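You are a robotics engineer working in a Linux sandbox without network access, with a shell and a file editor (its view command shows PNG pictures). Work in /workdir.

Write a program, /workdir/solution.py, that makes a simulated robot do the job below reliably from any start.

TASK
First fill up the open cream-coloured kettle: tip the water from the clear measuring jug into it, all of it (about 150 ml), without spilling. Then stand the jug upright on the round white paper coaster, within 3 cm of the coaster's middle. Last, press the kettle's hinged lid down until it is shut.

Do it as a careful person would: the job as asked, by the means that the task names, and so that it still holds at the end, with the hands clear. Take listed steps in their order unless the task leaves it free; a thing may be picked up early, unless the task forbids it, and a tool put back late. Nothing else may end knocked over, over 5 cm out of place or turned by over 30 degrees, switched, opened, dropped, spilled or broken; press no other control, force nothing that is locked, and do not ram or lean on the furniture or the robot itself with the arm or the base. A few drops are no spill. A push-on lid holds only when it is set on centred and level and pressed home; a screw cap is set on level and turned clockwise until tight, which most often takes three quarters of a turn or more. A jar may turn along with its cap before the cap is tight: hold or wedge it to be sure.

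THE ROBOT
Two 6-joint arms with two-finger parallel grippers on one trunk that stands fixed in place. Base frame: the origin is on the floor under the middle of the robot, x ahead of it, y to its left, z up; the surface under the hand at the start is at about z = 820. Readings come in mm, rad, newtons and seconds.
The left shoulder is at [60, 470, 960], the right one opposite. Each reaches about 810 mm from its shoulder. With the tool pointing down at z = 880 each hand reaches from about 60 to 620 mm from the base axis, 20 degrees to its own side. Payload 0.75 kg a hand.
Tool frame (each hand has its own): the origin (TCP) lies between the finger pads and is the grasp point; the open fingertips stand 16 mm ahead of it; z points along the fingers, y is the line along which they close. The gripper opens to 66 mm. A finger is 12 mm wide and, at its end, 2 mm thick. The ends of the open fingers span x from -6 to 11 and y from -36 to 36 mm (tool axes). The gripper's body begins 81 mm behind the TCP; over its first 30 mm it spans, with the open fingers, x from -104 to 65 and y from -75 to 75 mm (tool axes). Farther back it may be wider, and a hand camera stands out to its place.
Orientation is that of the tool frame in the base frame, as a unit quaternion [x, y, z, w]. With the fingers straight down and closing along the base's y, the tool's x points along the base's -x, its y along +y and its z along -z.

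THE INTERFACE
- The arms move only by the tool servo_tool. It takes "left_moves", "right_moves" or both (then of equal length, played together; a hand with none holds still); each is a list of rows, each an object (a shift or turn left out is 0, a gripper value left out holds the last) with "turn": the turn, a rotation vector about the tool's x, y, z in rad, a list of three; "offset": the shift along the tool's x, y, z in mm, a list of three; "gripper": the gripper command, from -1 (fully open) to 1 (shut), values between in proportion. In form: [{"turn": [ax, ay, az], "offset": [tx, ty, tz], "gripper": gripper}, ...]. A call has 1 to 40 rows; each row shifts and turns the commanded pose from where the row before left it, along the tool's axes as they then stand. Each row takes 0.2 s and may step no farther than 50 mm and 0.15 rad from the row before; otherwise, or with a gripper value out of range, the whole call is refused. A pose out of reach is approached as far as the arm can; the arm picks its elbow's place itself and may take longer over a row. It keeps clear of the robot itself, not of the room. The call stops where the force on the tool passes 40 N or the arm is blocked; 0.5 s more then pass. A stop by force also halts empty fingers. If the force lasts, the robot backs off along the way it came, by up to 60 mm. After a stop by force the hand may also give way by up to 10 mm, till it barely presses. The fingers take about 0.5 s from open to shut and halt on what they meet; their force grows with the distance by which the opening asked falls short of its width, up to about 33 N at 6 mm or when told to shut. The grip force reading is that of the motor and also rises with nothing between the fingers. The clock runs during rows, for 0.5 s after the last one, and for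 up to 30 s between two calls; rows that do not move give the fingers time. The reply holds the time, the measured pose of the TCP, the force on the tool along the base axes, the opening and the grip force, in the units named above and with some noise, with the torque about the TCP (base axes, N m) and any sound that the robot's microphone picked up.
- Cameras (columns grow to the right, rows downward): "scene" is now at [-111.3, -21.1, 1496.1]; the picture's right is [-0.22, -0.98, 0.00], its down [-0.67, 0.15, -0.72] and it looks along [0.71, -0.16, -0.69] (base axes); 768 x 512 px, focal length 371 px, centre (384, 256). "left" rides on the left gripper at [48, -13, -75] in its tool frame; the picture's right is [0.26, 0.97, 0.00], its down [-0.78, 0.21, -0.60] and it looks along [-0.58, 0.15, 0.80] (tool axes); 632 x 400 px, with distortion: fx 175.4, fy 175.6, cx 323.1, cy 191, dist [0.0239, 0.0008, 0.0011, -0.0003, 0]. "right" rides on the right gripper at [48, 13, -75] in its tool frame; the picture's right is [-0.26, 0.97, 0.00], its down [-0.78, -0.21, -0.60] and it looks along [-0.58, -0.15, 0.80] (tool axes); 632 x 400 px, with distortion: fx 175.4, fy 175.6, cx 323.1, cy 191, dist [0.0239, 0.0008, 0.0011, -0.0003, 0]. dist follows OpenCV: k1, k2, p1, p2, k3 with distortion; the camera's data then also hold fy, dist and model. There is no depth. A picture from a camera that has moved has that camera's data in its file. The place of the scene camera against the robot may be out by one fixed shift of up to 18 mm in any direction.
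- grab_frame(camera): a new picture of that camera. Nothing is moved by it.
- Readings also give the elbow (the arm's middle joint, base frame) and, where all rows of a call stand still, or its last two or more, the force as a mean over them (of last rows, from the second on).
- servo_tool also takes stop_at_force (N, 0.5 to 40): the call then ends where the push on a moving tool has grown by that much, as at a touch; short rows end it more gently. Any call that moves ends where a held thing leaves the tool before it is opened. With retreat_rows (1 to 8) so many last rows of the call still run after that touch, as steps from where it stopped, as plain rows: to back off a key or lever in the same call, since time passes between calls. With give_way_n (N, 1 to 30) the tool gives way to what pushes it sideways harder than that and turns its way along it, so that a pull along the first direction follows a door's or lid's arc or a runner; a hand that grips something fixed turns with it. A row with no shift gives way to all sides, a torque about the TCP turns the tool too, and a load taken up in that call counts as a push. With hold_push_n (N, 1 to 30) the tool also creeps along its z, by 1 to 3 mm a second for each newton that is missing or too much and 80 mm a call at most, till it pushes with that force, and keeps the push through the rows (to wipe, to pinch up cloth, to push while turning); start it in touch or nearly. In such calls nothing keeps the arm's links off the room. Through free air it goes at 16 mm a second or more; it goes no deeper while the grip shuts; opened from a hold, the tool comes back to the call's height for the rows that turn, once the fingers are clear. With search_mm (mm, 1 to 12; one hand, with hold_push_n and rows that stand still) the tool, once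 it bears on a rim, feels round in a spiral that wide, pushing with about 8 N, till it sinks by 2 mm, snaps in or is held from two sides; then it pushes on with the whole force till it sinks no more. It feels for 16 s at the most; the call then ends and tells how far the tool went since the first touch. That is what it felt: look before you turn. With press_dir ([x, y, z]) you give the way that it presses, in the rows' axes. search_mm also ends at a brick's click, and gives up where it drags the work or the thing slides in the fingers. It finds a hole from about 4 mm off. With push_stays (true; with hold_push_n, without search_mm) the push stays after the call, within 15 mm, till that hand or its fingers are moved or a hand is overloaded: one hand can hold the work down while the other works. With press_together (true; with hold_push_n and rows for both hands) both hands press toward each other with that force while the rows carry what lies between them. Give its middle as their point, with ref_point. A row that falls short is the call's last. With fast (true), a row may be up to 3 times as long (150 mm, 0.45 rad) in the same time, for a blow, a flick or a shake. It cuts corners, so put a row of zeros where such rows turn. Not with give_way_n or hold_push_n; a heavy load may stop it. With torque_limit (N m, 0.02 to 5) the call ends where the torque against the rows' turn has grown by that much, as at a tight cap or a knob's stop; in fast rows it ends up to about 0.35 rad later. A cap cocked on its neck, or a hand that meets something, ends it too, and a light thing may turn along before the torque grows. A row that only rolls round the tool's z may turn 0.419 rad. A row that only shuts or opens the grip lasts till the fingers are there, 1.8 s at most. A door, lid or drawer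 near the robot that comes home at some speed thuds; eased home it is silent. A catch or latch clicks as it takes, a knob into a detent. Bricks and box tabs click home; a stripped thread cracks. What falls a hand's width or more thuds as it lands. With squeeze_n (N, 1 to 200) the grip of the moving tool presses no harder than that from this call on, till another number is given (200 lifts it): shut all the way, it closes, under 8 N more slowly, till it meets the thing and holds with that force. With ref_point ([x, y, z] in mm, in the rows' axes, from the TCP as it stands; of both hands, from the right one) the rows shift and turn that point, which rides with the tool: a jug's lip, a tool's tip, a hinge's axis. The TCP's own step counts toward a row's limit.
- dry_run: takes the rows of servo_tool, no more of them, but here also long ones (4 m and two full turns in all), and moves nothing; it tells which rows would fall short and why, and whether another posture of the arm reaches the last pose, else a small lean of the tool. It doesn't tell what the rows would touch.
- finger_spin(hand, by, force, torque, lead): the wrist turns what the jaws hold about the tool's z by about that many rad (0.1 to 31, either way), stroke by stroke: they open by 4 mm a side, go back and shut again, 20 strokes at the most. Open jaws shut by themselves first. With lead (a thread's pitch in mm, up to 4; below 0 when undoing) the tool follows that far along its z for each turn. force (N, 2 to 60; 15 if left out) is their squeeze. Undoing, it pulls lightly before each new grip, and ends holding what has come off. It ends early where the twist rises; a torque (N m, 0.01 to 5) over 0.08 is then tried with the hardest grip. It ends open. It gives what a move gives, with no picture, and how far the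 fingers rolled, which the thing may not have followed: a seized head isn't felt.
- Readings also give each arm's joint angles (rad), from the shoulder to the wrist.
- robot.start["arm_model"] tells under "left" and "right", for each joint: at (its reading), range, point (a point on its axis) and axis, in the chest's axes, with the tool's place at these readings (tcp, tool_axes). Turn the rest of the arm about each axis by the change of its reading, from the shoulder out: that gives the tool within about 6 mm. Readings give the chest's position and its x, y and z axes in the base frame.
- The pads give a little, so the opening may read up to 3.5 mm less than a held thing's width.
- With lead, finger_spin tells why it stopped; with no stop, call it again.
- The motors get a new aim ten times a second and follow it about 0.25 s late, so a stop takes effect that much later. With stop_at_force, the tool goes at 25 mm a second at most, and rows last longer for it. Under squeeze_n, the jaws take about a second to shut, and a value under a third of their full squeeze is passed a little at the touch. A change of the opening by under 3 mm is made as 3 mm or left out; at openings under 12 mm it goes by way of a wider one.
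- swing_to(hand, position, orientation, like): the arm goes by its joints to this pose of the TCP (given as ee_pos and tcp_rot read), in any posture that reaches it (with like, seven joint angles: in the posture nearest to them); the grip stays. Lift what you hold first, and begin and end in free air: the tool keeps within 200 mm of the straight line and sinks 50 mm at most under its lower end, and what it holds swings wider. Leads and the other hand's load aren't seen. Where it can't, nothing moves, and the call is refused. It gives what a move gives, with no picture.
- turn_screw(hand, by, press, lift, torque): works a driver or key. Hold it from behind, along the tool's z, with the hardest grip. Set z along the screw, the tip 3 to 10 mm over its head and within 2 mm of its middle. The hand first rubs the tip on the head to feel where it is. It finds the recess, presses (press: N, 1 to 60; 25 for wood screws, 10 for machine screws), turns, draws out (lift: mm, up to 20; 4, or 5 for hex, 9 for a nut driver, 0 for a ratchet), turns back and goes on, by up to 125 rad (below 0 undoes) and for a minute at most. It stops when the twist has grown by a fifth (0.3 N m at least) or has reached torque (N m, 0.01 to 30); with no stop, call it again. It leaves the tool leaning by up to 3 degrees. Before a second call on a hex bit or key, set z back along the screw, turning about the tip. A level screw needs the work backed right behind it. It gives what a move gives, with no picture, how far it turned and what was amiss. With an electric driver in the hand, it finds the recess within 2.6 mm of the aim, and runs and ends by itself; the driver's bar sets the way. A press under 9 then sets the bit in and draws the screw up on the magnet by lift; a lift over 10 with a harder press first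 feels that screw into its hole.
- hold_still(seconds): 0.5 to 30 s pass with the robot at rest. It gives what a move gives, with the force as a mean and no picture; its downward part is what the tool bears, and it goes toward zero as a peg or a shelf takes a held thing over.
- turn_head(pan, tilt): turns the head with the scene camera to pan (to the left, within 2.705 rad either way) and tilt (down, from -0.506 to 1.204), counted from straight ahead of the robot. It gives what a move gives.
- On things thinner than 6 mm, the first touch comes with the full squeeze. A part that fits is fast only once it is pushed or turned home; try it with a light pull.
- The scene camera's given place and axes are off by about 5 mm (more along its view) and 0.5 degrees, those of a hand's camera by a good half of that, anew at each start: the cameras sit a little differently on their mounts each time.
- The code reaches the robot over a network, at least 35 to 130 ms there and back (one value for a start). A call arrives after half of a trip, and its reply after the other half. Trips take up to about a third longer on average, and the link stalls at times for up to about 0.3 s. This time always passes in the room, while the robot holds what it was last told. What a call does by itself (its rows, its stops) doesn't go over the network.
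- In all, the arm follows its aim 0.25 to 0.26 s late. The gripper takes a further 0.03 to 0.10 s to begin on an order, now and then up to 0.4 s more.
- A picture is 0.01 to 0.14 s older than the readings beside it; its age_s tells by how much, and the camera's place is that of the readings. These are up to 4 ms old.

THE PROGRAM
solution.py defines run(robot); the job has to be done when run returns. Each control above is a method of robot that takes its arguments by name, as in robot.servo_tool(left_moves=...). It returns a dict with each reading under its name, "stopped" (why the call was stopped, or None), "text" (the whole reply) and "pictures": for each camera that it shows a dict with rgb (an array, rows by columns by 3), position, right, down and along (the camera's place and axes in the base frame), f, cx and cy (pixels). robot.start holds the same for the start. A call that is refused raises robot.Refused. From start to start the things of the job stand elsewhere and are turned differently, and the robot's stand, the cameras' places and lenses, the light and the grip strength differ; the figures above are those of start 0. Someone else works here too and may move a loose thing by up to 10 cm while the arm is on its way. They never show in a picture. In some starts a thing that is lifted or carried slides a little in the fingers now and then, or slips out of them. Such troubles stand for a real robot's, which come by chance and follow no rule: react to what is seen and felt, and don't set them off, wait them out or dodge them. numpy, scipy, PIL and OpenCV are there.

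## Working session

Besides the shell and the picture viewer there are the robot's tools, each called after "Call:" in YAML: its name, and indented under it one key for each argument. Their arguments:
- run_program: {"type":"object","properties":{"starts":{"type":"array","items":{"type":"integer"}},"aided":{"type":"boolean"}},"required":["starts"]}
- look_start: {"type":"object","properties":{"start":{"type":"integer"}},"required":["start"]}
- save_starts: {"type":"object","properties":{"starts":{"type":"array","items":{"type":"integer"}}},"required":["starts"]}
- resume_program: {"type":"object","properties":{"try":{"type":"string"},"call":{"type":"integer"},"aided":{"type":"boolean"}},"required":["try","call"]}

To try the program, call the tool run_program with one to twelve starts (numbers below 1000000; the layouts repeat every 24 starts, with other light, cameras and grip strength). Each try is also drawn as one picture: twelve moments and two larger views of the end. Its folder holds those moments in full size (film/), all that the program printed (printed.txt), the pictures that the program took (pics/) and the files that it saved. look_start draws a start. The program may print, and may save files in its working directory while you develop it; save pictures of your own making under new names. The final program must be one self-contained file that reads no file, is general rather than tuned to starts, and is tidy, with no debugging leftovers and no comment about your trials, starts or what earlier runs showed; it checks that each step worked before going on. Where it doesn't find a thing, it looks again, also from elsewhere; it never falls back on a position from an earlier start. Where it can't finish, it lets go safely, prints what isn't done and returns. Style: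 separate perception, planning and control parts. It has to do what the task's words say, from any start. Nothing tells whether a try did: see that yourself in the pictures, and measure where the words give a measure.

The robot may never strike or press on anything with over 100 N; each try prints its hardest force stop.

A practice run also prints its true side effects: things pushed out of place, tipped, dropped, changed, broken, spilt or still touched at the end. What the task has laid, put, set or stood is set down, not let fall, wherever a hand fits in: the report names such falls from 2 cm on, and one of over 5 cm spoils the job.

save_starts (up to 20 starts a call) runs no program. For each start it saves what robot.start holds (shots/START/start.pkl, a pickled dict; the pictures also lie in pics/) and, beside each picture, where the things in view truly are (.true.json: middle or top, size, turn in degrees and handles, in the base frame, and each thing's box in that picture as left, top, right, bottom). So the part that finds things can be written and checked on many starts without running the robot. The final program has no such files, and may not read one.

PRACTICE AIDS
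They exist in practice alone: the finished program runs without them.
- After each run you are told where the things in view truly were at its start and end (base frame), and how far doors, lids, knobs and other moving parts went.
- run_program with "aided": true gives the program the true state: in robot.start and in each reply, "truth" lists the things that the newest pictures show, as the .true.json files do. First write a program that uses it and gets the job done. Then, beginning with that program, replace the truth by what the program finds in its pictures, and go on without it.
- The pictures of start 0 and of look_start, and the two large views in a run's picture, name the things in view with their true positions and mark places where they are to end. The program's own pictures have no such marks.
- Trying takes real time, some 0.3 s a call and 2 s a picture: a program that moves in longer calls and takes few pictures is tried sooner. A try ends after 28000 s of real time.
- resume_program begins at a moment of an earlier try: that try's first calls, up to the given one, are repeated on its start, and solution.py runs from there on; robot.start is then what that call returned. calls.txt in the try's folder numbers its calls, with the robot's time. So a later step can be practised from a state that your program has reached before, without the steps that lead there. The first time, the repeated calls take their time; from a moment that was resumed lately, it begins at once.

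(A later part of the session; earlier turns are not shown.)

```bash
cd /workdir && ls && ls src dev && wc -l src/* && cat build.sh && cat src/a_*.py
```

```text
build.sh
dev
m1.png
m2.png
pics
runs
shots
solution.py
src
src_v011
start0
dev:
aid.py
b1.py
b2.py
bench.py
c1.py
c2.py
crop.py
e1.py
e2.py
e3.py
e4.py
e5.py
e6.py
e7.py
feas.py
fitv.py
geo.py
handfits.pkl
jug.png
jug.txt
jug2.png
kettle.png
kettle.txt
kettle14.png
kettle17.png
kettle2.png
kin.py
l1.py
l2.py
lagj.py
ld.py
m1.png
m1.py
m2.png
m3.png
m4.png
mont.py
o0.txt
o1.txt
o2.txt
p1.py
p2.py
p3.py
p4.py
p5.py
p6.py
p7.py
q1.py
q2.py
q3.py
q4.py
q5.py
replay.py
show.py
summ.py
t1.py
t2.py
t3.py
t4.py
trace.py
v1.py
vis.py
xlib.py

src:
a_geom.py
b_shapes.py
c_see.py
d_plan.py
e_ctrl.py
f_job.py
  124 src/a_geom.py
   99 src/b_shapes.py
  496 src/c_see.py
  481 src/d_plan.py
  123 src/e_ctrl.py
  405 src/f_job.py
 1728 total
#!/bin/sh
cd /workdir
if [ "$1" = dev ]; then cat src/[a-z]_*.py dev/aid.py dev/trace.py > solution.py; else cat src/[a-z]_*.py > solution.py; fi
python3 -m py_compile solution.py && rm -rf __pycache__
"""Fill the kettle from the measuring jug, stand the jug on the coaster, shut the kettle's lid.

Lengths are in mm and angles in rad; poses are 4 x 4 matrices in the base frame.
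The parts are: shapes of the things, perception, planning, control, and the job itself.
"""
import itertools
from collections import namedtuple
from functools import partial

import cv2
import numpy as np
from scipy.spatial.transform import Rotation

# ======================================================================================
# Poses
# ======================================================================================

DEG = np.pi / 180
UP = np.array([0.0, 0.0, 1.0])


def shift(v):
    """Pose(s) that shift by v."""
    v = np.asarray(v, float)
    pose = np.tile(np.eye(4), v.shape[:-1] + (1, 1))
    pose[..., :3, 3] = v
    return pose


def turn(axis, angle):
    """Pose(s) that turn about the axis 0, 1 or 2."""
    angle = np.asarray(angle, float)
    pose = np.tile(np.eye(4), angle.shape + (1, 1))
    i, j = (axis + 1) % 3, (axis + 2) % 3
    pose[..., i, i] = pose[..., j, j] = np.cos(angle)
    pose[..., j, i] = np.sin(angle)
    pose[..., i, j] = -np.sin(angle)
    return pose


def twist(v):
    """Pose(s) from a shift and a rotation vector, six numbers each."""
    v = np.asarray(v, float)
    pose = shift(v[..., :3])
    pose[..., :3, :3] = Rotation.from_rotvec(v[..., 3:].reshape(-1, 3)).as_matrix().reshape(v.shape[:-1] + (3, 3))
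    return pose


def untwist(pose):
    rotvec = Rotation.from_matrix(pose[..., :3, :3].reshape(-1, 3, 3)).as_rotvec()
    return np.concatenate([place(pose), rotvec.reshape(pose.shape[:-2] + (3,))], -1)


def place(pose):
    return pose[..., :3, 3]


def heading(pose):
    return np.arctan2(pose[..., 1, 0], pose[..., 0, 0])


def lean(pose):
    return np.arccos(np.clip(pose[..., 2, 2], -1, 1))


def inverse(pose):
    return np.linalg.inv(pose)


def apply(pose, points):
    """Points (n x 3) under pose(s)."""
    return points @ np.swapaxes(pose[..., :3, :3], -1, -2) + pose[..., None, :3, 3]


def vec(x, y, z):
    return np.stack(np.broadcast_arrays(x, y, z), -1).astype(float)


def toward(azimuth):
    return vec(np.cos(azimuth), np.sin(azimuth), 0)


def norm(v):
    return np.sqrt((v * v).sum(-1))


def unit(v):
    return v / (norm(v)[..., None] + 1e-9)


def wrap(angle):
    return (angle + np.pi) % (2 * np.pi) - np.pi


def standing(x, y, yaw, z):
    return shift(vec(x, y, z)) @ turn(2, yaw)


def pointing(azimuth, dip, roll=0.0):
    """Tool turned to point along an azimuth, dipped below the level, its camera underneath at roll 0."""
    return turn(2, azimuth) @ turn(1, np.pi / 2 + dip) @ turn(2, roll)


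def gap_between(pose, goal):
    """Shift and turn, in the base axes, that take a pose to the goal."""
    return np.r_[place(goal) - place(pose), Rotation.from_matrix(goal[:3, :3] @ pose[:3, :3].T).as_rotvec()]


def nudged(poses, by):
    """Poses shifted and turned about their own origins, in the base axes."""
    change = twist(by)
    result = np.array(np.broadcast_arrays(poses, change)[0])
    result[..., :3, :3] = change[..., :3, :3] @ poses[..., :3, :3]
    result[..., :3, 3] += place(change)
    return result


def blend(a, b, count):
    """Poses on the straight way from a (left out) to b; a and b may be stacks of poses."""
    share = np.arange(1, count + 1)[:, None] / count
    spin = untwist(inverse(a) @ b)[..., None, :] * share * [0, 0, 0, 1, 1, 1]
    poses = a[..., None, :, :] @ twist(spin)
    poses[..., :3, 3] = place(a)[..., None, :] + share * (place(b) - place(a))[..., None, :]
    return poses
```

```bash
cd /workdir && cat src/b_*.py
```

```text
# ======================================================================================
# Shapes of the things
# ======================================================================================

COUNTER = 820.0

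# A tapered wall, drawn out to a spout that points along x; spout_width is an angle.
Wall = namedtuple("Wall", "foot top height spout spout_width spout_start")
# A bar bent through corners (x, z); its section is an ellipse with these half axes.
Bar = namedtuple("Bar", "corners bend thick wide")

# Jug: origin in the middle of its foot, x toward the spout.
JUG = Wall(49.0, 59.5, 145.0, 14.5, 0.35, 99.0)
JUG_HANDLE = Bar(((-58.0, 132.5), (-93.0, 129.0), (-93.0, 26.0)), 16.0, 5.2, 9.0)
JUG_LIP = np.array([JUG.top + JUG.spout, 0.0, JUG.height])
HANDLE_X = JUG_HANDLE.corners[1][0]

# Kettle: origin in the middle of its foot, x toward the spout.
KETTLE = Wall(80.5, 59.5, 197.0, 19.5, 0.27, 140.0)
KETTLE_HANDLE = Bar(((-60.0, 182.5), (-122.0, 182.5), (-130.0, 51.0), (-68.0, 36.0)), 28.0, 10.6, 10.8)
KETTLE_MOUTH, BAND_HEIGHT, BAND_RADIUS = 56.0, 16.5, 76.0
HINGE = np.array([-61.5, 0.0, 199.0])
LID_OPEN, LID_LENGTH, LID_RADIUS, LID_THICK, KNOB = 82 * DEG, 101.0, 56.5, 5.0, 74.0

COASTER_RADIUS = 48.0
MUG = Wall(38.0, 39.0, 95.0, 0.0, 1.0, 0.0)

# Cuts through a finger: the tool's z, and the spans in x and outward from its gripping face.
FINGER_SECTIONS = ((17, (-6, 8), (0, 2)), (-35, (-22, 20), (2, 22)), (-52, (-28, 27), (3, 25)), (-70, (-20, 18), (4, 26)))


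def wall_points(wall, angle, z):
    rise = np.clip((z - wall.spout_start) / (wall.height - wall.spout_start), 0, 1)
    radius = (wall.foot + (wall.top - wall.foot) * z / wall.height
              + wall.spout * rise ** 2 * np.exp(-(wrap(angle) / wall.spout_width) ** 2))
    return vec(radius * np.cos(angle), radius * np.sin(angle), z)


def bar_points(bar):
    """Rings of points round a bar, whose far end is rounded."""
    corners = np.insert(np.array(bar.corners), 1, 0, axis=1)
    t = np.linspace(0, 1, 7)[:, None]
    line = [corners[:1]]
    for before, corner, after in zip(corners, corners[1:], corners[2:]):
        line.append(corner + bar.bend * ((1 - t) ** 2 * unit(before - corner) + t ** 2 * unit(after - corner)))
    line = np.concatenate(line + [corners[-1:]])
    length = np.r_[0, np.cumsum(norm(np.diff(line, axis=0)))]
    to_end = np.r_[np.linspace(length[-1], 8, int(length[-1] / 4.5)), 4, 1.5, 0.2]
    line = np.stack([np.interp(length[-1] - to_end, length, c) for c in line.T], -1)
    across = np.cross(unit(np.gradient(line, axis=0)), [0, 1, 0])[:, None]
    angle = np.arange(20)[:, None] * np.pi / 10
    section = bar.thick * np.cos(angle) * across + bar.wide * np.sin(angle) * np.array([0, 1, 0])
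    return line[:, None] + np.sqrt(1 - np.maximum(1 - to_end / 8, 0) ** 2)[:, None, None] * section


def lid_frame(opening):
    """The lid in the kettle's frame: origin on the hinge, x toward its free edge, z out of its top."""
    return shift(HINGE) @ turn(1, -opening)


def from_segment(points, a, b):
    a, b = np.asarray(a, float), np.asarray(b, float)
    along = np.clip((points - a) @ (b - a) / ((b - a) @ (b - a)), 0, 1)
    return norm(points - a - along[..., None] * (b - a))


def from_prism(across, along):
    """Distance from a solid, given the signed distances from its side and from its ends."""
    return np.hypot(np.maximum(across, 0), np.maximum(along, 0)) + np.minimum(np.maximum(across, along), 0)


def from_wall(points, wall):
    z = points[..., 2]
    radius = wall.foot + (wall.top - wall.foot) * np.clip(z / wall.height, 0, 1)
    return from_prism(np.hypot(points[..., 0], points[..., 1]) - radius, z - wall.height)


def from_bar(points, bar):
    corners = np.insert(np.array(bar.corners), 1, 0, axis=1)
    return np.minimum.reduce([from_segment(points, a, b) for a, b in zip(corners, corners[1:])]) - bar.wide


def from_lid(points, opening=LID_OPEN):
    p = apply(inverse(lid_frame(opening)), points)
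    outline = np.maximum(np.hypot(p[..., 0] + HINGE[0], p[..., 1]) - LID_RADIUS, p[..., 0] - LID_LENGTH)
    return np.minimum(from_prism(outline, np.abs(p[..., 2] - 2) - LID_THICK), norm(p - [KNOB, 0, 18]) - 13)


def from_kettle_body(points):
    spout = from_segment(points, (52, 0, 184), (70, 0, 187)) - 9
    switch = from_segment(points, (-40, 68, 22), (-60, 104, 22)) - 16
    return np.minimum.reduce([from_wall(points, KETTLE), from_bar(points, KETTLE_HANDLE), spout, switch])


def from_jug(points):
    spout = from_segment(points, (50, 0, 120), (66, 0, 138)) - 10
    return np.minimum.reduce([from_wall(points, JUG), from_bar(points, JUG_HANDLE), spout])
```

```bash
cd /workdir && cat src/c_*.py
```

```text
# ======================================================================================
# Perception: pictures, and outlines matched to their edges
# ======================================================================================

class View:
    """A picture with its camera, and maps of its edges."""

    def __init__(self, picture):
        self.pose = np.eye(4)
        self.pose[:3] = np.transpose([picture[key] for key in ("right", "down", "along", "position")])
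        self.focal = picture["f"], picture.get("fy", picture["f"])
        self.centre = picture["cx"] - 0.5, picture["cy"] - 0.5
        self.dist = picture.get("dist")
        red, green, blue = np.moveaxis(cv2.GaussianBlur(picture["rgb"].astype(np.float32), (0, 0), 0.7), -1, 0)
        level = (red + green + blue) / 3 + 20
        self.tones = {"dark": -np.log(level),
                      "cool": cv2.GaussianBlur((2 * blue - red - green) / level, (0, 0), 0.7),
                      "green": cv2.GaussianBlur((green - red) / level, (0, 0), 0.7)}
        self.clear = np.ones(level.shape, np.uint8)
        self.maps = {}

    def pixels(self, points, pose=np.eye(4)):
        """Columns and rows at which the points of a thing at this pose, or at these poses, show."""
        relative = (inverse(self.pose) @ pose).astype(np.float32)
        x, y, z = np.moveaxis(relative[..., :3, :3] @ points.T.astype(np.float32) + relative[..., :3, 3:], -2, 0)
        z = np.maximum(z, 0.3 * np.maximum(np.abs(x), np.abs(y)) + 1e-3)
        x, y = x / z, y / z
        if self.dist is not None:
            k1, k2, p1, p2, k3 = map(float, self.dist)
            r = np.minimum(x * x + y * y, 6)
            grow = 1 + r * (k1 + r * (k2 + r * k3)) + 2 * (p1 * y + p2 * x)
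            x, y = x * grow + p2 * r, y * grow + p1 * r
        return self.focal[0] * x + self.centre[0], self.focal[1] * y + self.centre[1]

    def sample(self, image, points, pose=np.eye(4)):
        return read(image, *self.pixels(points, pose))

    def hide(self, corners):
        """Mark the part of the picture that a convex body with these corners covers."""
        hull = cv2.convexHull(np.transpose(self.pixels(corners)).astype(np.int32))
        cv2.fillConvexPoly(self.clear, hull, 0)
        cv2.polylines(self.clear, [hull], True, 0, 9)

    def hide_balls(self, middles, radii):
        depths = apply(inverse(self.pose), middles)[:, 2]
        for column, row, depth, radius in zip(*self.pixels(middles), depths, radii):
            if depth > radius:
                cv2.circle(self.clear, (int(column), int(row)), int(self.focal[0] * radius / depth), 0, -1)

    def edges(self, tone, blur):
        """Four channels: the doubled direction of any edge, and the direction in which the tone grows."""
        if (tone, blur) not in self.maps:
            self.maps[tone, blur] = (cv2.GaussianBlur(self.edges(tone, 0), (0, 0), blur) * (1 + blur * blur) ** 0.5
                                     if blur else self.sharp_edges(tone))
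        return self.maps[tone, blur]

    def sharp_edges(self, tone):
        slopes = {name: (cv2.Scharr(image, -1, 1, 0) + 1j * cv2.Scharr(image, -1, 0, 1)) / (32 * FAINT_EDGE[name])
                  for name, image in self.tones.items()}

        def strength_nearby(energy):
            return 1 + (energy + cv2.dilate(energy, np.ones((3, 3)))) / 2

        any_edge = sum(s * s for s in slopes.values()) / strength_nearby(sum(np.abs(s) ** 2 for s in slopes.values()))
        growth = slopes[tone] * np.abs(slopes[tone]) / strength_nearby(np.abs(slopes[tone]) ** 2)
        maps = np.stack([any_edge.real, any_edge.imag, growth.real, growth.imag], -1)
        return (maps * self.clear[..., None]).astype(np.float32)


FAINT_EDGE = {"dark": 0.02, "cool": 0.02, "green": 0.02}       # change of a tone per pixel


def hand_view(picture, tool, opening):
    """The view of a hand's camera, without what its own fingers cover."""
    view = View(picture)
    for side in (-1, 1):
        corners = [(x, side * (opening / 2 + y), z) for z, xs, ys in FINGER_SECTIONS for x in xs for y in ys]
        view.hide(apply(tool, np.array(corners, float)))
    return view


def field_of(view, tool):
    """For a hand's view at this tool pose: a function that tells which points would show from other tool poses."""
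    return lambda tools, points: view.sample(view.clear, points, tool @ inverse(tools)) > 0


def read(image, columns, rows):
    """An image's values between its pixels; 0 outside."""
    flat = [np.asarray(a, np.float32).reshape(-1, a.shape[-1]) for a in (columns, rows)]
    return cv2.remap(image, *flat, cv2.INTER_LINEAR).reshape(columns.shape + image.shape[2:])


# Short strokes of an outline: their ends, a point on their inner side, and how much each counts
# as an edge of any kind and as one toward whose inner side the thing's tone grows.
Strokes = namedtuple("Strokes", "start end inner weights")


def strokes(line, inner, plain, toned, keep=True):
    count = len(line) - 1
    weights = np.stack([np.broadcast_to(w, count) for w in (plain, toned)], -1)
    keep = np.broadcast_to(keep, count)
    return Strokes(line[:-1][keep], line[1:][keep], np.broadcast_to(inner, line.shape)[1:][keep], weights[keep])


def gather(parts):
    return Strokes(*(np.concatenate(field) for field in zip(*parts)))


def silhouette(rings, eye, plain, toned):
    """Strokes where the lines of sight graze a surface that is given as rings of points."""
    normals = np.cross(np.roll(rings, -1, 1) - np.roll(rings, 1, 1), np.gradient(rings, axis=0))
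    facing = (unit(normals) * (eye - rings)).sum(-1)
    following = np.roll(facing, -1, 1)
    index, parts = np.arange(len(rings)), []
    for sign in (1, -1):
        crossing = (sign * facing > 0) & (sign * following <= 0)
        at = crossing.argmax(1)
        share = (facing / (facing - following + 1e-9))[index, at, None]
        line = (1 - share) * rings[index, at] + share * np.roll(rings, -1, 1)[index, at]
        found = crossing.any(1)
        keep = found[1:] & found[:-1] & (norm(np.diff(line, axis=0)) < 25)
        parts.append(strokes(line, rings.mean(1), plain, toned, keep))
    return gather(parts)


ROUND = np.linspace(-np.pi, np.pi, 61)


def wall_rings(wall, low):
    return wall_points(wall, ROUND[None, :-1], np.linspace(low, wall.height, 22)[:, None])


def faces_eye(wall, z, eye):
    """For each stroke round a wall at this height, whether the wall's outside faces the eye."""
    angle = ROUND[1:] - np.pi / 60
    normals = toward(angle) - (wall.top - wall.foot) / wall.height * UP
    return (normals * (eye - wall_points(wall, angle, z))).sum(-1) > 0


def jug_body_outline(eye):
    parts = [silhouette(wall_rings(JUG, 5), eye, 0.5, 0.5)]
    for z, end_faces_eye, weight_within in ((1.0, eye[2] < 0, 0.1), (JUG.height, eye[2] > JUG.height, 0.5)):
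        outermost = faces_eye(JUG, z, eye) != end_faces_eye
        parts.append(strokes(wall_points(JUG, ROUND, z), z * UP, np.where(outermost, 0.5, weight_within), 0.5 * outermost))
    return gather(parts)


def jug_outline(eye):
    return gather([jug_body_outline(eye), silhouette(bar_points(JUG_HANDLE), eye, 0.5, 0.5)])


def kettle_body_outline(eye):
    near, mouth_shows = faces_eye(KETTLE, 0, eye), eye[2] > KETTLE.height + 10
    return gather([silhouette(wall_rings(KETTLE, BAND_HEIGHT), eye, 0.5, 0),
                   strokes(BAND_RADIUS * toward(ROUND), 30 * UP, 0.1, 0.9, near),
                   strokes(wall_points(KETTLE, ROUND, BAND_HEIGHT), wall_points(KETTLE, ROUND, -20), 0.1, 0.9, near),
                   strokes(wall_points(KETTLE, ROUND, KETTLE.height), KETTLE.height * UP, 0.3, 0.7 * mouth_shows)])


def lid_outline(eye, opening):
    x, y = np.minimum(LID_RADIUS * np.cos(ROUND) - HINGE[0], LID_LENGTH), LID_RADIUS * np.sin(ROUND)
    top, underside = (apply(lid_frame(opening), vec(x, y, z)) for z in (LID_THICK, -2))
    middle, normal = top.mean(0), lid_frame(opening)[:3, 2]
    top_outermost = (((top[1:] - middle) * (eye - top[1:])).sum(-1) > 0) != (normal @ (eye - middle) > 0)
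    return gather([strokes(top, middle - 4 * normal, 0.2, 0.6, top_outermost),
                   strokes(underside, middle - 4 * normal, 0.2, 0.6, ~top_outermost)])


def kettle_outline(eye, opening):
    return gather([kettle_body_outline(eye), silhouette(bar_points(KETTLE_HANDLE), eye, 0.2, 0.8), lid_outline(eye, opening)])


def coaster_outline(eye):
    return strokes(COASTER_RADIUS * toward(ROUND), np.zeros(3), 0.4, 0.6)


def mug_outline(eye):
    return gather([silhouette(wall_rings(MUG, 2), eye, 1, 0), strokes(wall_points(MUG, ROUND, MUG.height), MUG.height * UP, 1, 0),
                   strokes(wall_points(MUG, ROUND, 0), np.zeros(3), 1, 0, faces_eye(MUG, 0, eye))])


def from_opaque_kettle(points, opening):
    return np.minimum.reduce([from_wall(points, KETTLE), from_bar(points, KETTLE_HANDLE) + 5, from_lid(points, opening)])


# How a thing looks: its outline from an eye, the nearly round part of that, the tone that is stronger within it,
# and the distance from its own opaque parts. The milky jug and the white coaster look cooler than the warm room.
Looks = namedtuple("Looks", "outline body tone opaque")
JUG_LOOKS = Looks(jug_outline, jug_body_outline, "cool", None)
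COASTER_LOOKS = Looks(coaster_outline, coaster_outline, "cool", None)
MUG_LOOKS = Looks(mug_outline, mug_outline, "dark", None)


def kettle_looks(opening):
    return Looks(partial(kettle_outline, opening=opening), kettle_body_outline, "dark",
                 partial(from_opaque_kettle, opening=opening))


def solid(distance, pose):
    """The distance from a thing at this pose, for points in the base frame."""
    return lambda points: distance(apply(inverse(pose), points))


def in_sight(view, points, solids):
    """Which points show in the picture; solids are functions that give the distance from opaque things."""
    shown = view.sample(view.clear, points) > 0
    to_eye = place(view.pose) - points
    steps = np.minimum(np.cumsum(np.linspace(5, 20, 36)), norm(to_eye)[:, None])
    rays = points[:, None] + steps[..., None] * unit(to_eye)[:, None]
    for distance in solids:
        shown &= distance(rays).min(-1) > -2
    return shown


class Match:
    """Tells how well the outline of a thing near a given pose lies on the edges of a picture."""

    def __init__(self, view, looks, pose, solids=()):
        every = looks.outline(place(inverse(pose) @ view.pose))
        solids = list(solids) + ([solid(looks.opaque, pose)] if looks.opaque else [])
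        shown = in_sight(view, apply(pose, (every.start + every.end) / 2), solids)
        start, end, inner = (np.dot([1, 1j], view.pixels(p, pose)) for p in every[:3])
        length = np.abs(end - start)
        inward = 1j * (end - start) / (length + 1e-6)
        inward *= np.sign(((inner - start) / inward).real)
        plain, toned = every.weights.T * length
        shown[0] |= not shown.any()
        self.view, self.tone, self.points = view, looks.tone, ((every.start + every.end) / 2)[shown]
        self.pattern = np.stack([plain * (inward ** 2).real, plain * (inward ** 2).imag,
                                 toned * inward.real, toned * inward.imag], -1)[shown].astype(np.float32)
        self.length = (plain + toned)[shown].sum() + 1e-6
        self.share = self.length / (plain + toned).sum()

    def pixels(self, poses, blur=0):
        """The length of outline that lies on edges, for each pose."""
        values = self.view.sample(self.view.edges(self.tone, blur), self.points, poses)
        return values.reshape(values.shape[:-2] + (-1,)) @ self.pattern.ravel()

    def quality(self, poses, blur=0):
        return self.pixels(poses, blur) / self.length


def best_change(worth, spread, blurs, stiffness, size, near=None):
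    """Differential evolution, from blurred to sharp edges, for the change that has most worth(changes, blur).

    A change as large as spread has to gain stiffness pixels of matched outline."""
    rng = np.random.default_rng(0)
    spread = np.asarray(spread, float)
    crowd = rng.normal(size=(12 * size, len(spread))) * rng.uniform(0.3, 1.3, (12 * size, 1))
    crowd[0] = 0
    if near is not None:
        crowd = near / spread + 0.4 * crowd

    def value(changes, blur):
        return worth(changes * spread, blur) - stiffness * (changes ** 2).sum(1)

    for blur in blurs:
        values = value(crowd, blur)
        best = np.argsort(-values)[:size]
        crowd, values = crowd[best], values[best]
        for _ in range(3 * len(spread)):
            leaders = crowd[np.argsort(-values)[rng.integers(size // 4, size=size)]]
            one, another = crowd[rng.integers(size, size=(2, size))]
            trial = (crowd + rng.uniform(0, 0.8, (size, 1)) * (leaders - crowd) + rng.uniform(0.2, 0.8, (size, 1)) * (one - another)
                     + 0.01 * blur * rng.normal(size=crowd.shape))
            tried = value(trial, blur)
            better = tried > values
            crowd[better], values[better] = trial[better], tried[better]
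    return crowd[values.argmax()] * spread


# ======================================================================================
# Perception: finding the things
# ======================================================================================

Found = namedtuple("Found", "pose quality")
WORKPLACE = ((180, 860), (-520, 560))
SURE, LIKELY = 0.35, 0.24           # qualities of a match


def square(half, step):
    offsets = np.arange(-half, half + 1, step)
    return vec(offsets[:, None], offsets[None, :], 0).reshape(-1, 3)


def likely_places(view, looks, area, count):
    """Places on the counter where the round part of the thing matches best."""
    body = Looks(looks.body, None, looks.tone, None)
    places, worth = [], []
    for x, y in itertools.product(*(np.arange(low + 70, high + 70, 147) for low, high in area)):
        pose = standing(x, y, 0, COUNTER)
        match = Match(view, body, pose)
        places.append(place(pose) + square(70, 7))
        worth.append(match.quality(shift(places[-1]), 1.5) * match.share)
    places, worth = np.concatenate(places), np.concatenate(worth)
    for _ in range(count):
        best = places[worth.argmax()]
        worth[norm(places - best) < 40] = -1
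        yield best


def stood(view, looks, pose, solids, spread=(6, 6, 0, 0.1)):
    """The best match near this pose of a thing that stands upright."""
    def moved(changes):
        return shift(changes[..., :3]) @ pose @ turn(2, changes[..., 3])

    match = Match(view, looks, pose, solids)
    best = moved(best_change(lambda changes, blur: match.pixels(moved(changes), blur), spread, (1.5, 0.7), 2.0, 50))
    match = Match(view, looks, best, solids)
    return Found(best, match.quality(best, 0.7) * min(1, match.share / 0.6))


def search(view, looks, solids, area):
    """The best match anywhere in the area, in any heading, of a thing that stands upright on the counter."""
    found = []
    for spot in likely_places(view, looks, area, 4):
        tried = []
        for yaw in np.arange(24) * 15 * DEG:
            pose = shift(spot) @ turn(2, yaw)
            match = Match(view, looks, pose, solids)
            poses = shift(square(12, 4)) @ pose
            quality = match.quality(poses, 1.5) * min(1, match.share / 0.6)
            tried.append(Found(poses[quality.argmax()], quality.max()))
        found += sorted(tried, key=lambda f: -f.quality)[:2]
    found = [stood(view, looks, f.pose, solids) for f in sorted(found, key=lambda f: -f.quality)[:4]]
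    return max(found, key=lambda f: f.quality)


def bare_counter(view, near):
    """A mask of the pixels that have the colour which the counter has round this place."""
    around = vec(near[0] + 60, near[1], COUNTER) + square(220, 10)
    around = around[in_sight(view, around, ())]
    mask = view.clear > 0
    for tone, limit in (("cool", 0.09), ("green", 0.045), ("dark", 0.55)):
        mask &= np.abs(view.tones[tone] - np.median(view.sample(view.tones[tone], around))) < limit
    return mask.astype(np.uint8)


def is_white_disc(view, bare, pose, solids):
    """Whether a good part of a coaster at this pose shows, lighter and cooler than the bare counter round it."""
    disc = square(42, 6)
    inside, around = (apply(pose, points) for points in (disc[norm(disc) < 42], 62 * toward(ROUND)))
    inside_shows, around_shows = in_sight(view, inside, solids), in_sight(view, around, solids)
    if min(inside_shows.mean(), around_shows.mean()) < 0.3 or view.sample(bare, around[around_shows]).mean() < 0.7:
        return False
    dark, cool = (view.sample(view.tones[tone], inside[inside_shows])
                  - np.median(view.sample(view.tones[tone], around[around_shows])) for tone in ("dark", "cool"))
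    return np.percentile(dark, 30) < -0.05 and np.percentile(dark, 85) < 0.25 and 0.05 < np.median(cool) < 0.25


def search_coaster(view, bare, solids, area):
    found = [stood(view, COASTER_LOOKS, shift(spot), solids, (5, 5, 0, 0))
             for spot in likely_places(view, COASTER_LOOKS, area, 12)]
    white = [f for f in found if is_white_disc(view, bare, f.pose, solids)]
    return max(white + [Found(None, 0.0)], key=lambda f: f.quality)


def locate(views, looks, pose, pivot, doubt, solids=()):
    """The best match in all six freedoms near this pose; doubt is a shift and a turn about the pivot."""
    spread = np.repeat(doubt, 3)

    def moved(changes):
        return shift(pivot) @ twist(changes) @ shift(-pivot) @ pose

    def improved(change, blurs):
        matches = [Match(view, looks, pose if change is None else moved(change), solids) for view in views]
        length = sum(match.length for match in matches)
        stiffness = 3 + length / 100

        def on_edges(changes, blur):
            return sum(match.pixels(moved(changes), blur) for match in matches)

        change = best_change(on_edges, spread, blurs, stiffness, 120, change)
        pixels = on_edges(change, blurs[-1])
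        return change, pixels / max(length, 150), pixels - stiffness * ((change / spread) ** 2).sum()

    fits = [improved(improved(None, blurs)[0], (2, 1, 0.7)) for blurs in ((6, 3, 1.5), (3.5, 2, 1), (2, 1))]
    change, quality, _ = max(fits, key=lambda fit: fit[2])
    return Found(moved(change), quality)


def around(pose):
    """The area within which someone may have moved a thing, or all of the workplace."""
    return WORKPLACE if pose is None else [(middle - 140, middle + 140) for middle in place(pose)[:2]]


def out_of_sight(view, looks, pose, solids):
    """Whether a thing may still stand at this pose, too much covered to be made out."""
    match = Match(view, looks, pose, solids)
    return match.share < 0.3 or match.quality(shift(square(4, 2)) @ pose, 0.7).max() > LIKELY


def track(view, looks, last, solids):
    """The pose of an upright thing that last stood at this one, if at any; None if it is lost."""
    found = Found(None, 0.0) if last is None else stood(view, looks, last, solids, (6, 6, 0, 0.04))
    if found.quality < SURE + 0.07:
        rival = search(view, looks, solids, around(last))
        # Where the handle is covered, a wrong heading at the same place can match a little better than the right one.
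        only_turned = last is not None and norm(place(rival.pose) - place(last)) < 12
        if rival.quality > found.quality + 0.2 * only_turned:
            found = rival
    if found.quality > SURE:
        return found.pose
    return last if last is not None and out_of_sight(view, looks, last, solids) else None


def track_coaster(view, bare, last, solids):
    found = search_coaster(view, bare, solids, around(last))
    if found.quality > SURE:
        return found.pose
    if last is not None and (out_of_sight(view, COASTER_LOOKS, last, solids) or is_white_disc(view, bare, last, solids)):
        return last
    return None


def search_mugs(view, solids):
    """The places of mugs and the like, apart from the given things."""
    spots = [spot for spot in likely_places(view, MUG_LOOKS, WORKPLACE, 6) if all(far(spot[None]) > 45 for far in solids)]
    found = [stood(view, MUG_LOOKS, shift(spot), solids, (5, 5, 0, 0)) for spot in spots]
    return [place(f.pose) for f in found if f.quality > SURE + 0.03]


def lid_opening(view, kettle):
    """How far the lid stands open. A shut lid has the mouth's outline, so it is told by no other opening matching."""
    best = Found(0.0, SURE)
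    for opening in np.linspace(20 * DEG, LID_OPEN, 13):
        match = Match(view, Looks(partial(lid_outline, opening=opening), None, "dark", None), kettle)
        best = max(best, Found(opening, match.quality(shift(square(2, 2)) @ kettle, 0.7).max()), key=lambda f: f.quality)
    return best.pose


def free_spots(view, bare, jug, coaster):
    """Places near the standing jug, its own first, that have bare counter all round."""
    spots = place(jug) + square(200, 40)
    spots = spots[np.argsort(norm(spots - place(jug)))]
    foot = square(72, 12)
    points = spots[:, None] + foot[norm(foot) <= 72]
    behind_jug = ~in_sight(view, points.reshape(-1, 3), [lambda p: solid(from_jug, jug)(p) - 12]).reshape(points.shape[:2])
    behind_jug &= norm(points - place(jug)) < 130
    free = (view.sample(bare, points.reshape(-1, 3)).reshape(points.shape[:2]) | behind_jug).mean(1) > 0.98
    if coaster is not None:
        free &= norm(spots - place(coaster)) > 120
    free[0] = True
    return spots[free][:30]


def moved(before, after):
    if before is None or after is None:
        return before is not after
    return norm(place(after) - place(before)) > 12 or abs(wrap(heading(after) - heading(before))) > 0.15


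class World:
    """Where the things stand, as the scene camera shows them; a pose is None while it is not known."""

    def __init__(self):
        self.kettle = self.jug = self.coaster = self.spots = None
        self.mugs = []
        self.opening = LID_OPEN
        self.all_in_view = False
        self.camera_offset = np.zeros(3)

    def kettle_solid(self):
        return [] if self.kettle is None else [solid(kettle_looks(self.opening).opaque, self.kettle)]

    def update(self, view, held_jug=None):
        """Follow the things in a view of the scene camera. Returns whether one of them has moved."""
        before = self.kettle, self.jug, self.coaster
        kettle = track(view, kettle_looks(self.opening), self.kettle, [] if held_jug is None else [solid(from_jug, held_jug)])
        if kettle is not None:
            self.kettle = kettle
        if held_jug is None:
            self.jug = track(view, JUG_LOOKS, self.jug, self.kettle_solid())
        jug = self.jug if held_jug is None else held_jug
        self.all_in_view = kettle is not None and jug is not None
        if self.all_in_view:
            self.update_coaster(view, jug)
        return any(moved(*pair) for pair in zip(before, (self.kettle, self.jug, self.coaster)))

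    def update_coaster(self, view, jug):
        bare = bare_counter(view, place(self.kettle) + [0, 120, 0])
        self.coaster = track_coaster(view, bare, self.coaster, self.kettle_solid() + [solid(from_jug, jug)])

    def chart_counter(self, view):
        """Note where the counter is free, and where mugs stand."""
        self.spots = free_spots(view, bare_counter(view, place(self.jug) - [0, 120, 0]), self.jug, self.coaster)
        seen = search_mugs(view, self.kettle_solid() + [solid(from_jug, self.jug)])
        self.mugs = seen + [mug for mug in self.mugs if all(norm(mug - other_mug) > 110 for other_mug in seen)]

    def correct_camera(self, by):
        self.camera_offset = self.camera_offset + by
        self.spots, self.mugs = self.spots + by, [mug + by for mug in self.mugs]
        self.kettle, self.jug, self.coaster = (pose if pose is None else shift(by) @ pose
                                               for pose in (self.kettle, self.jug, self.coaster))
```

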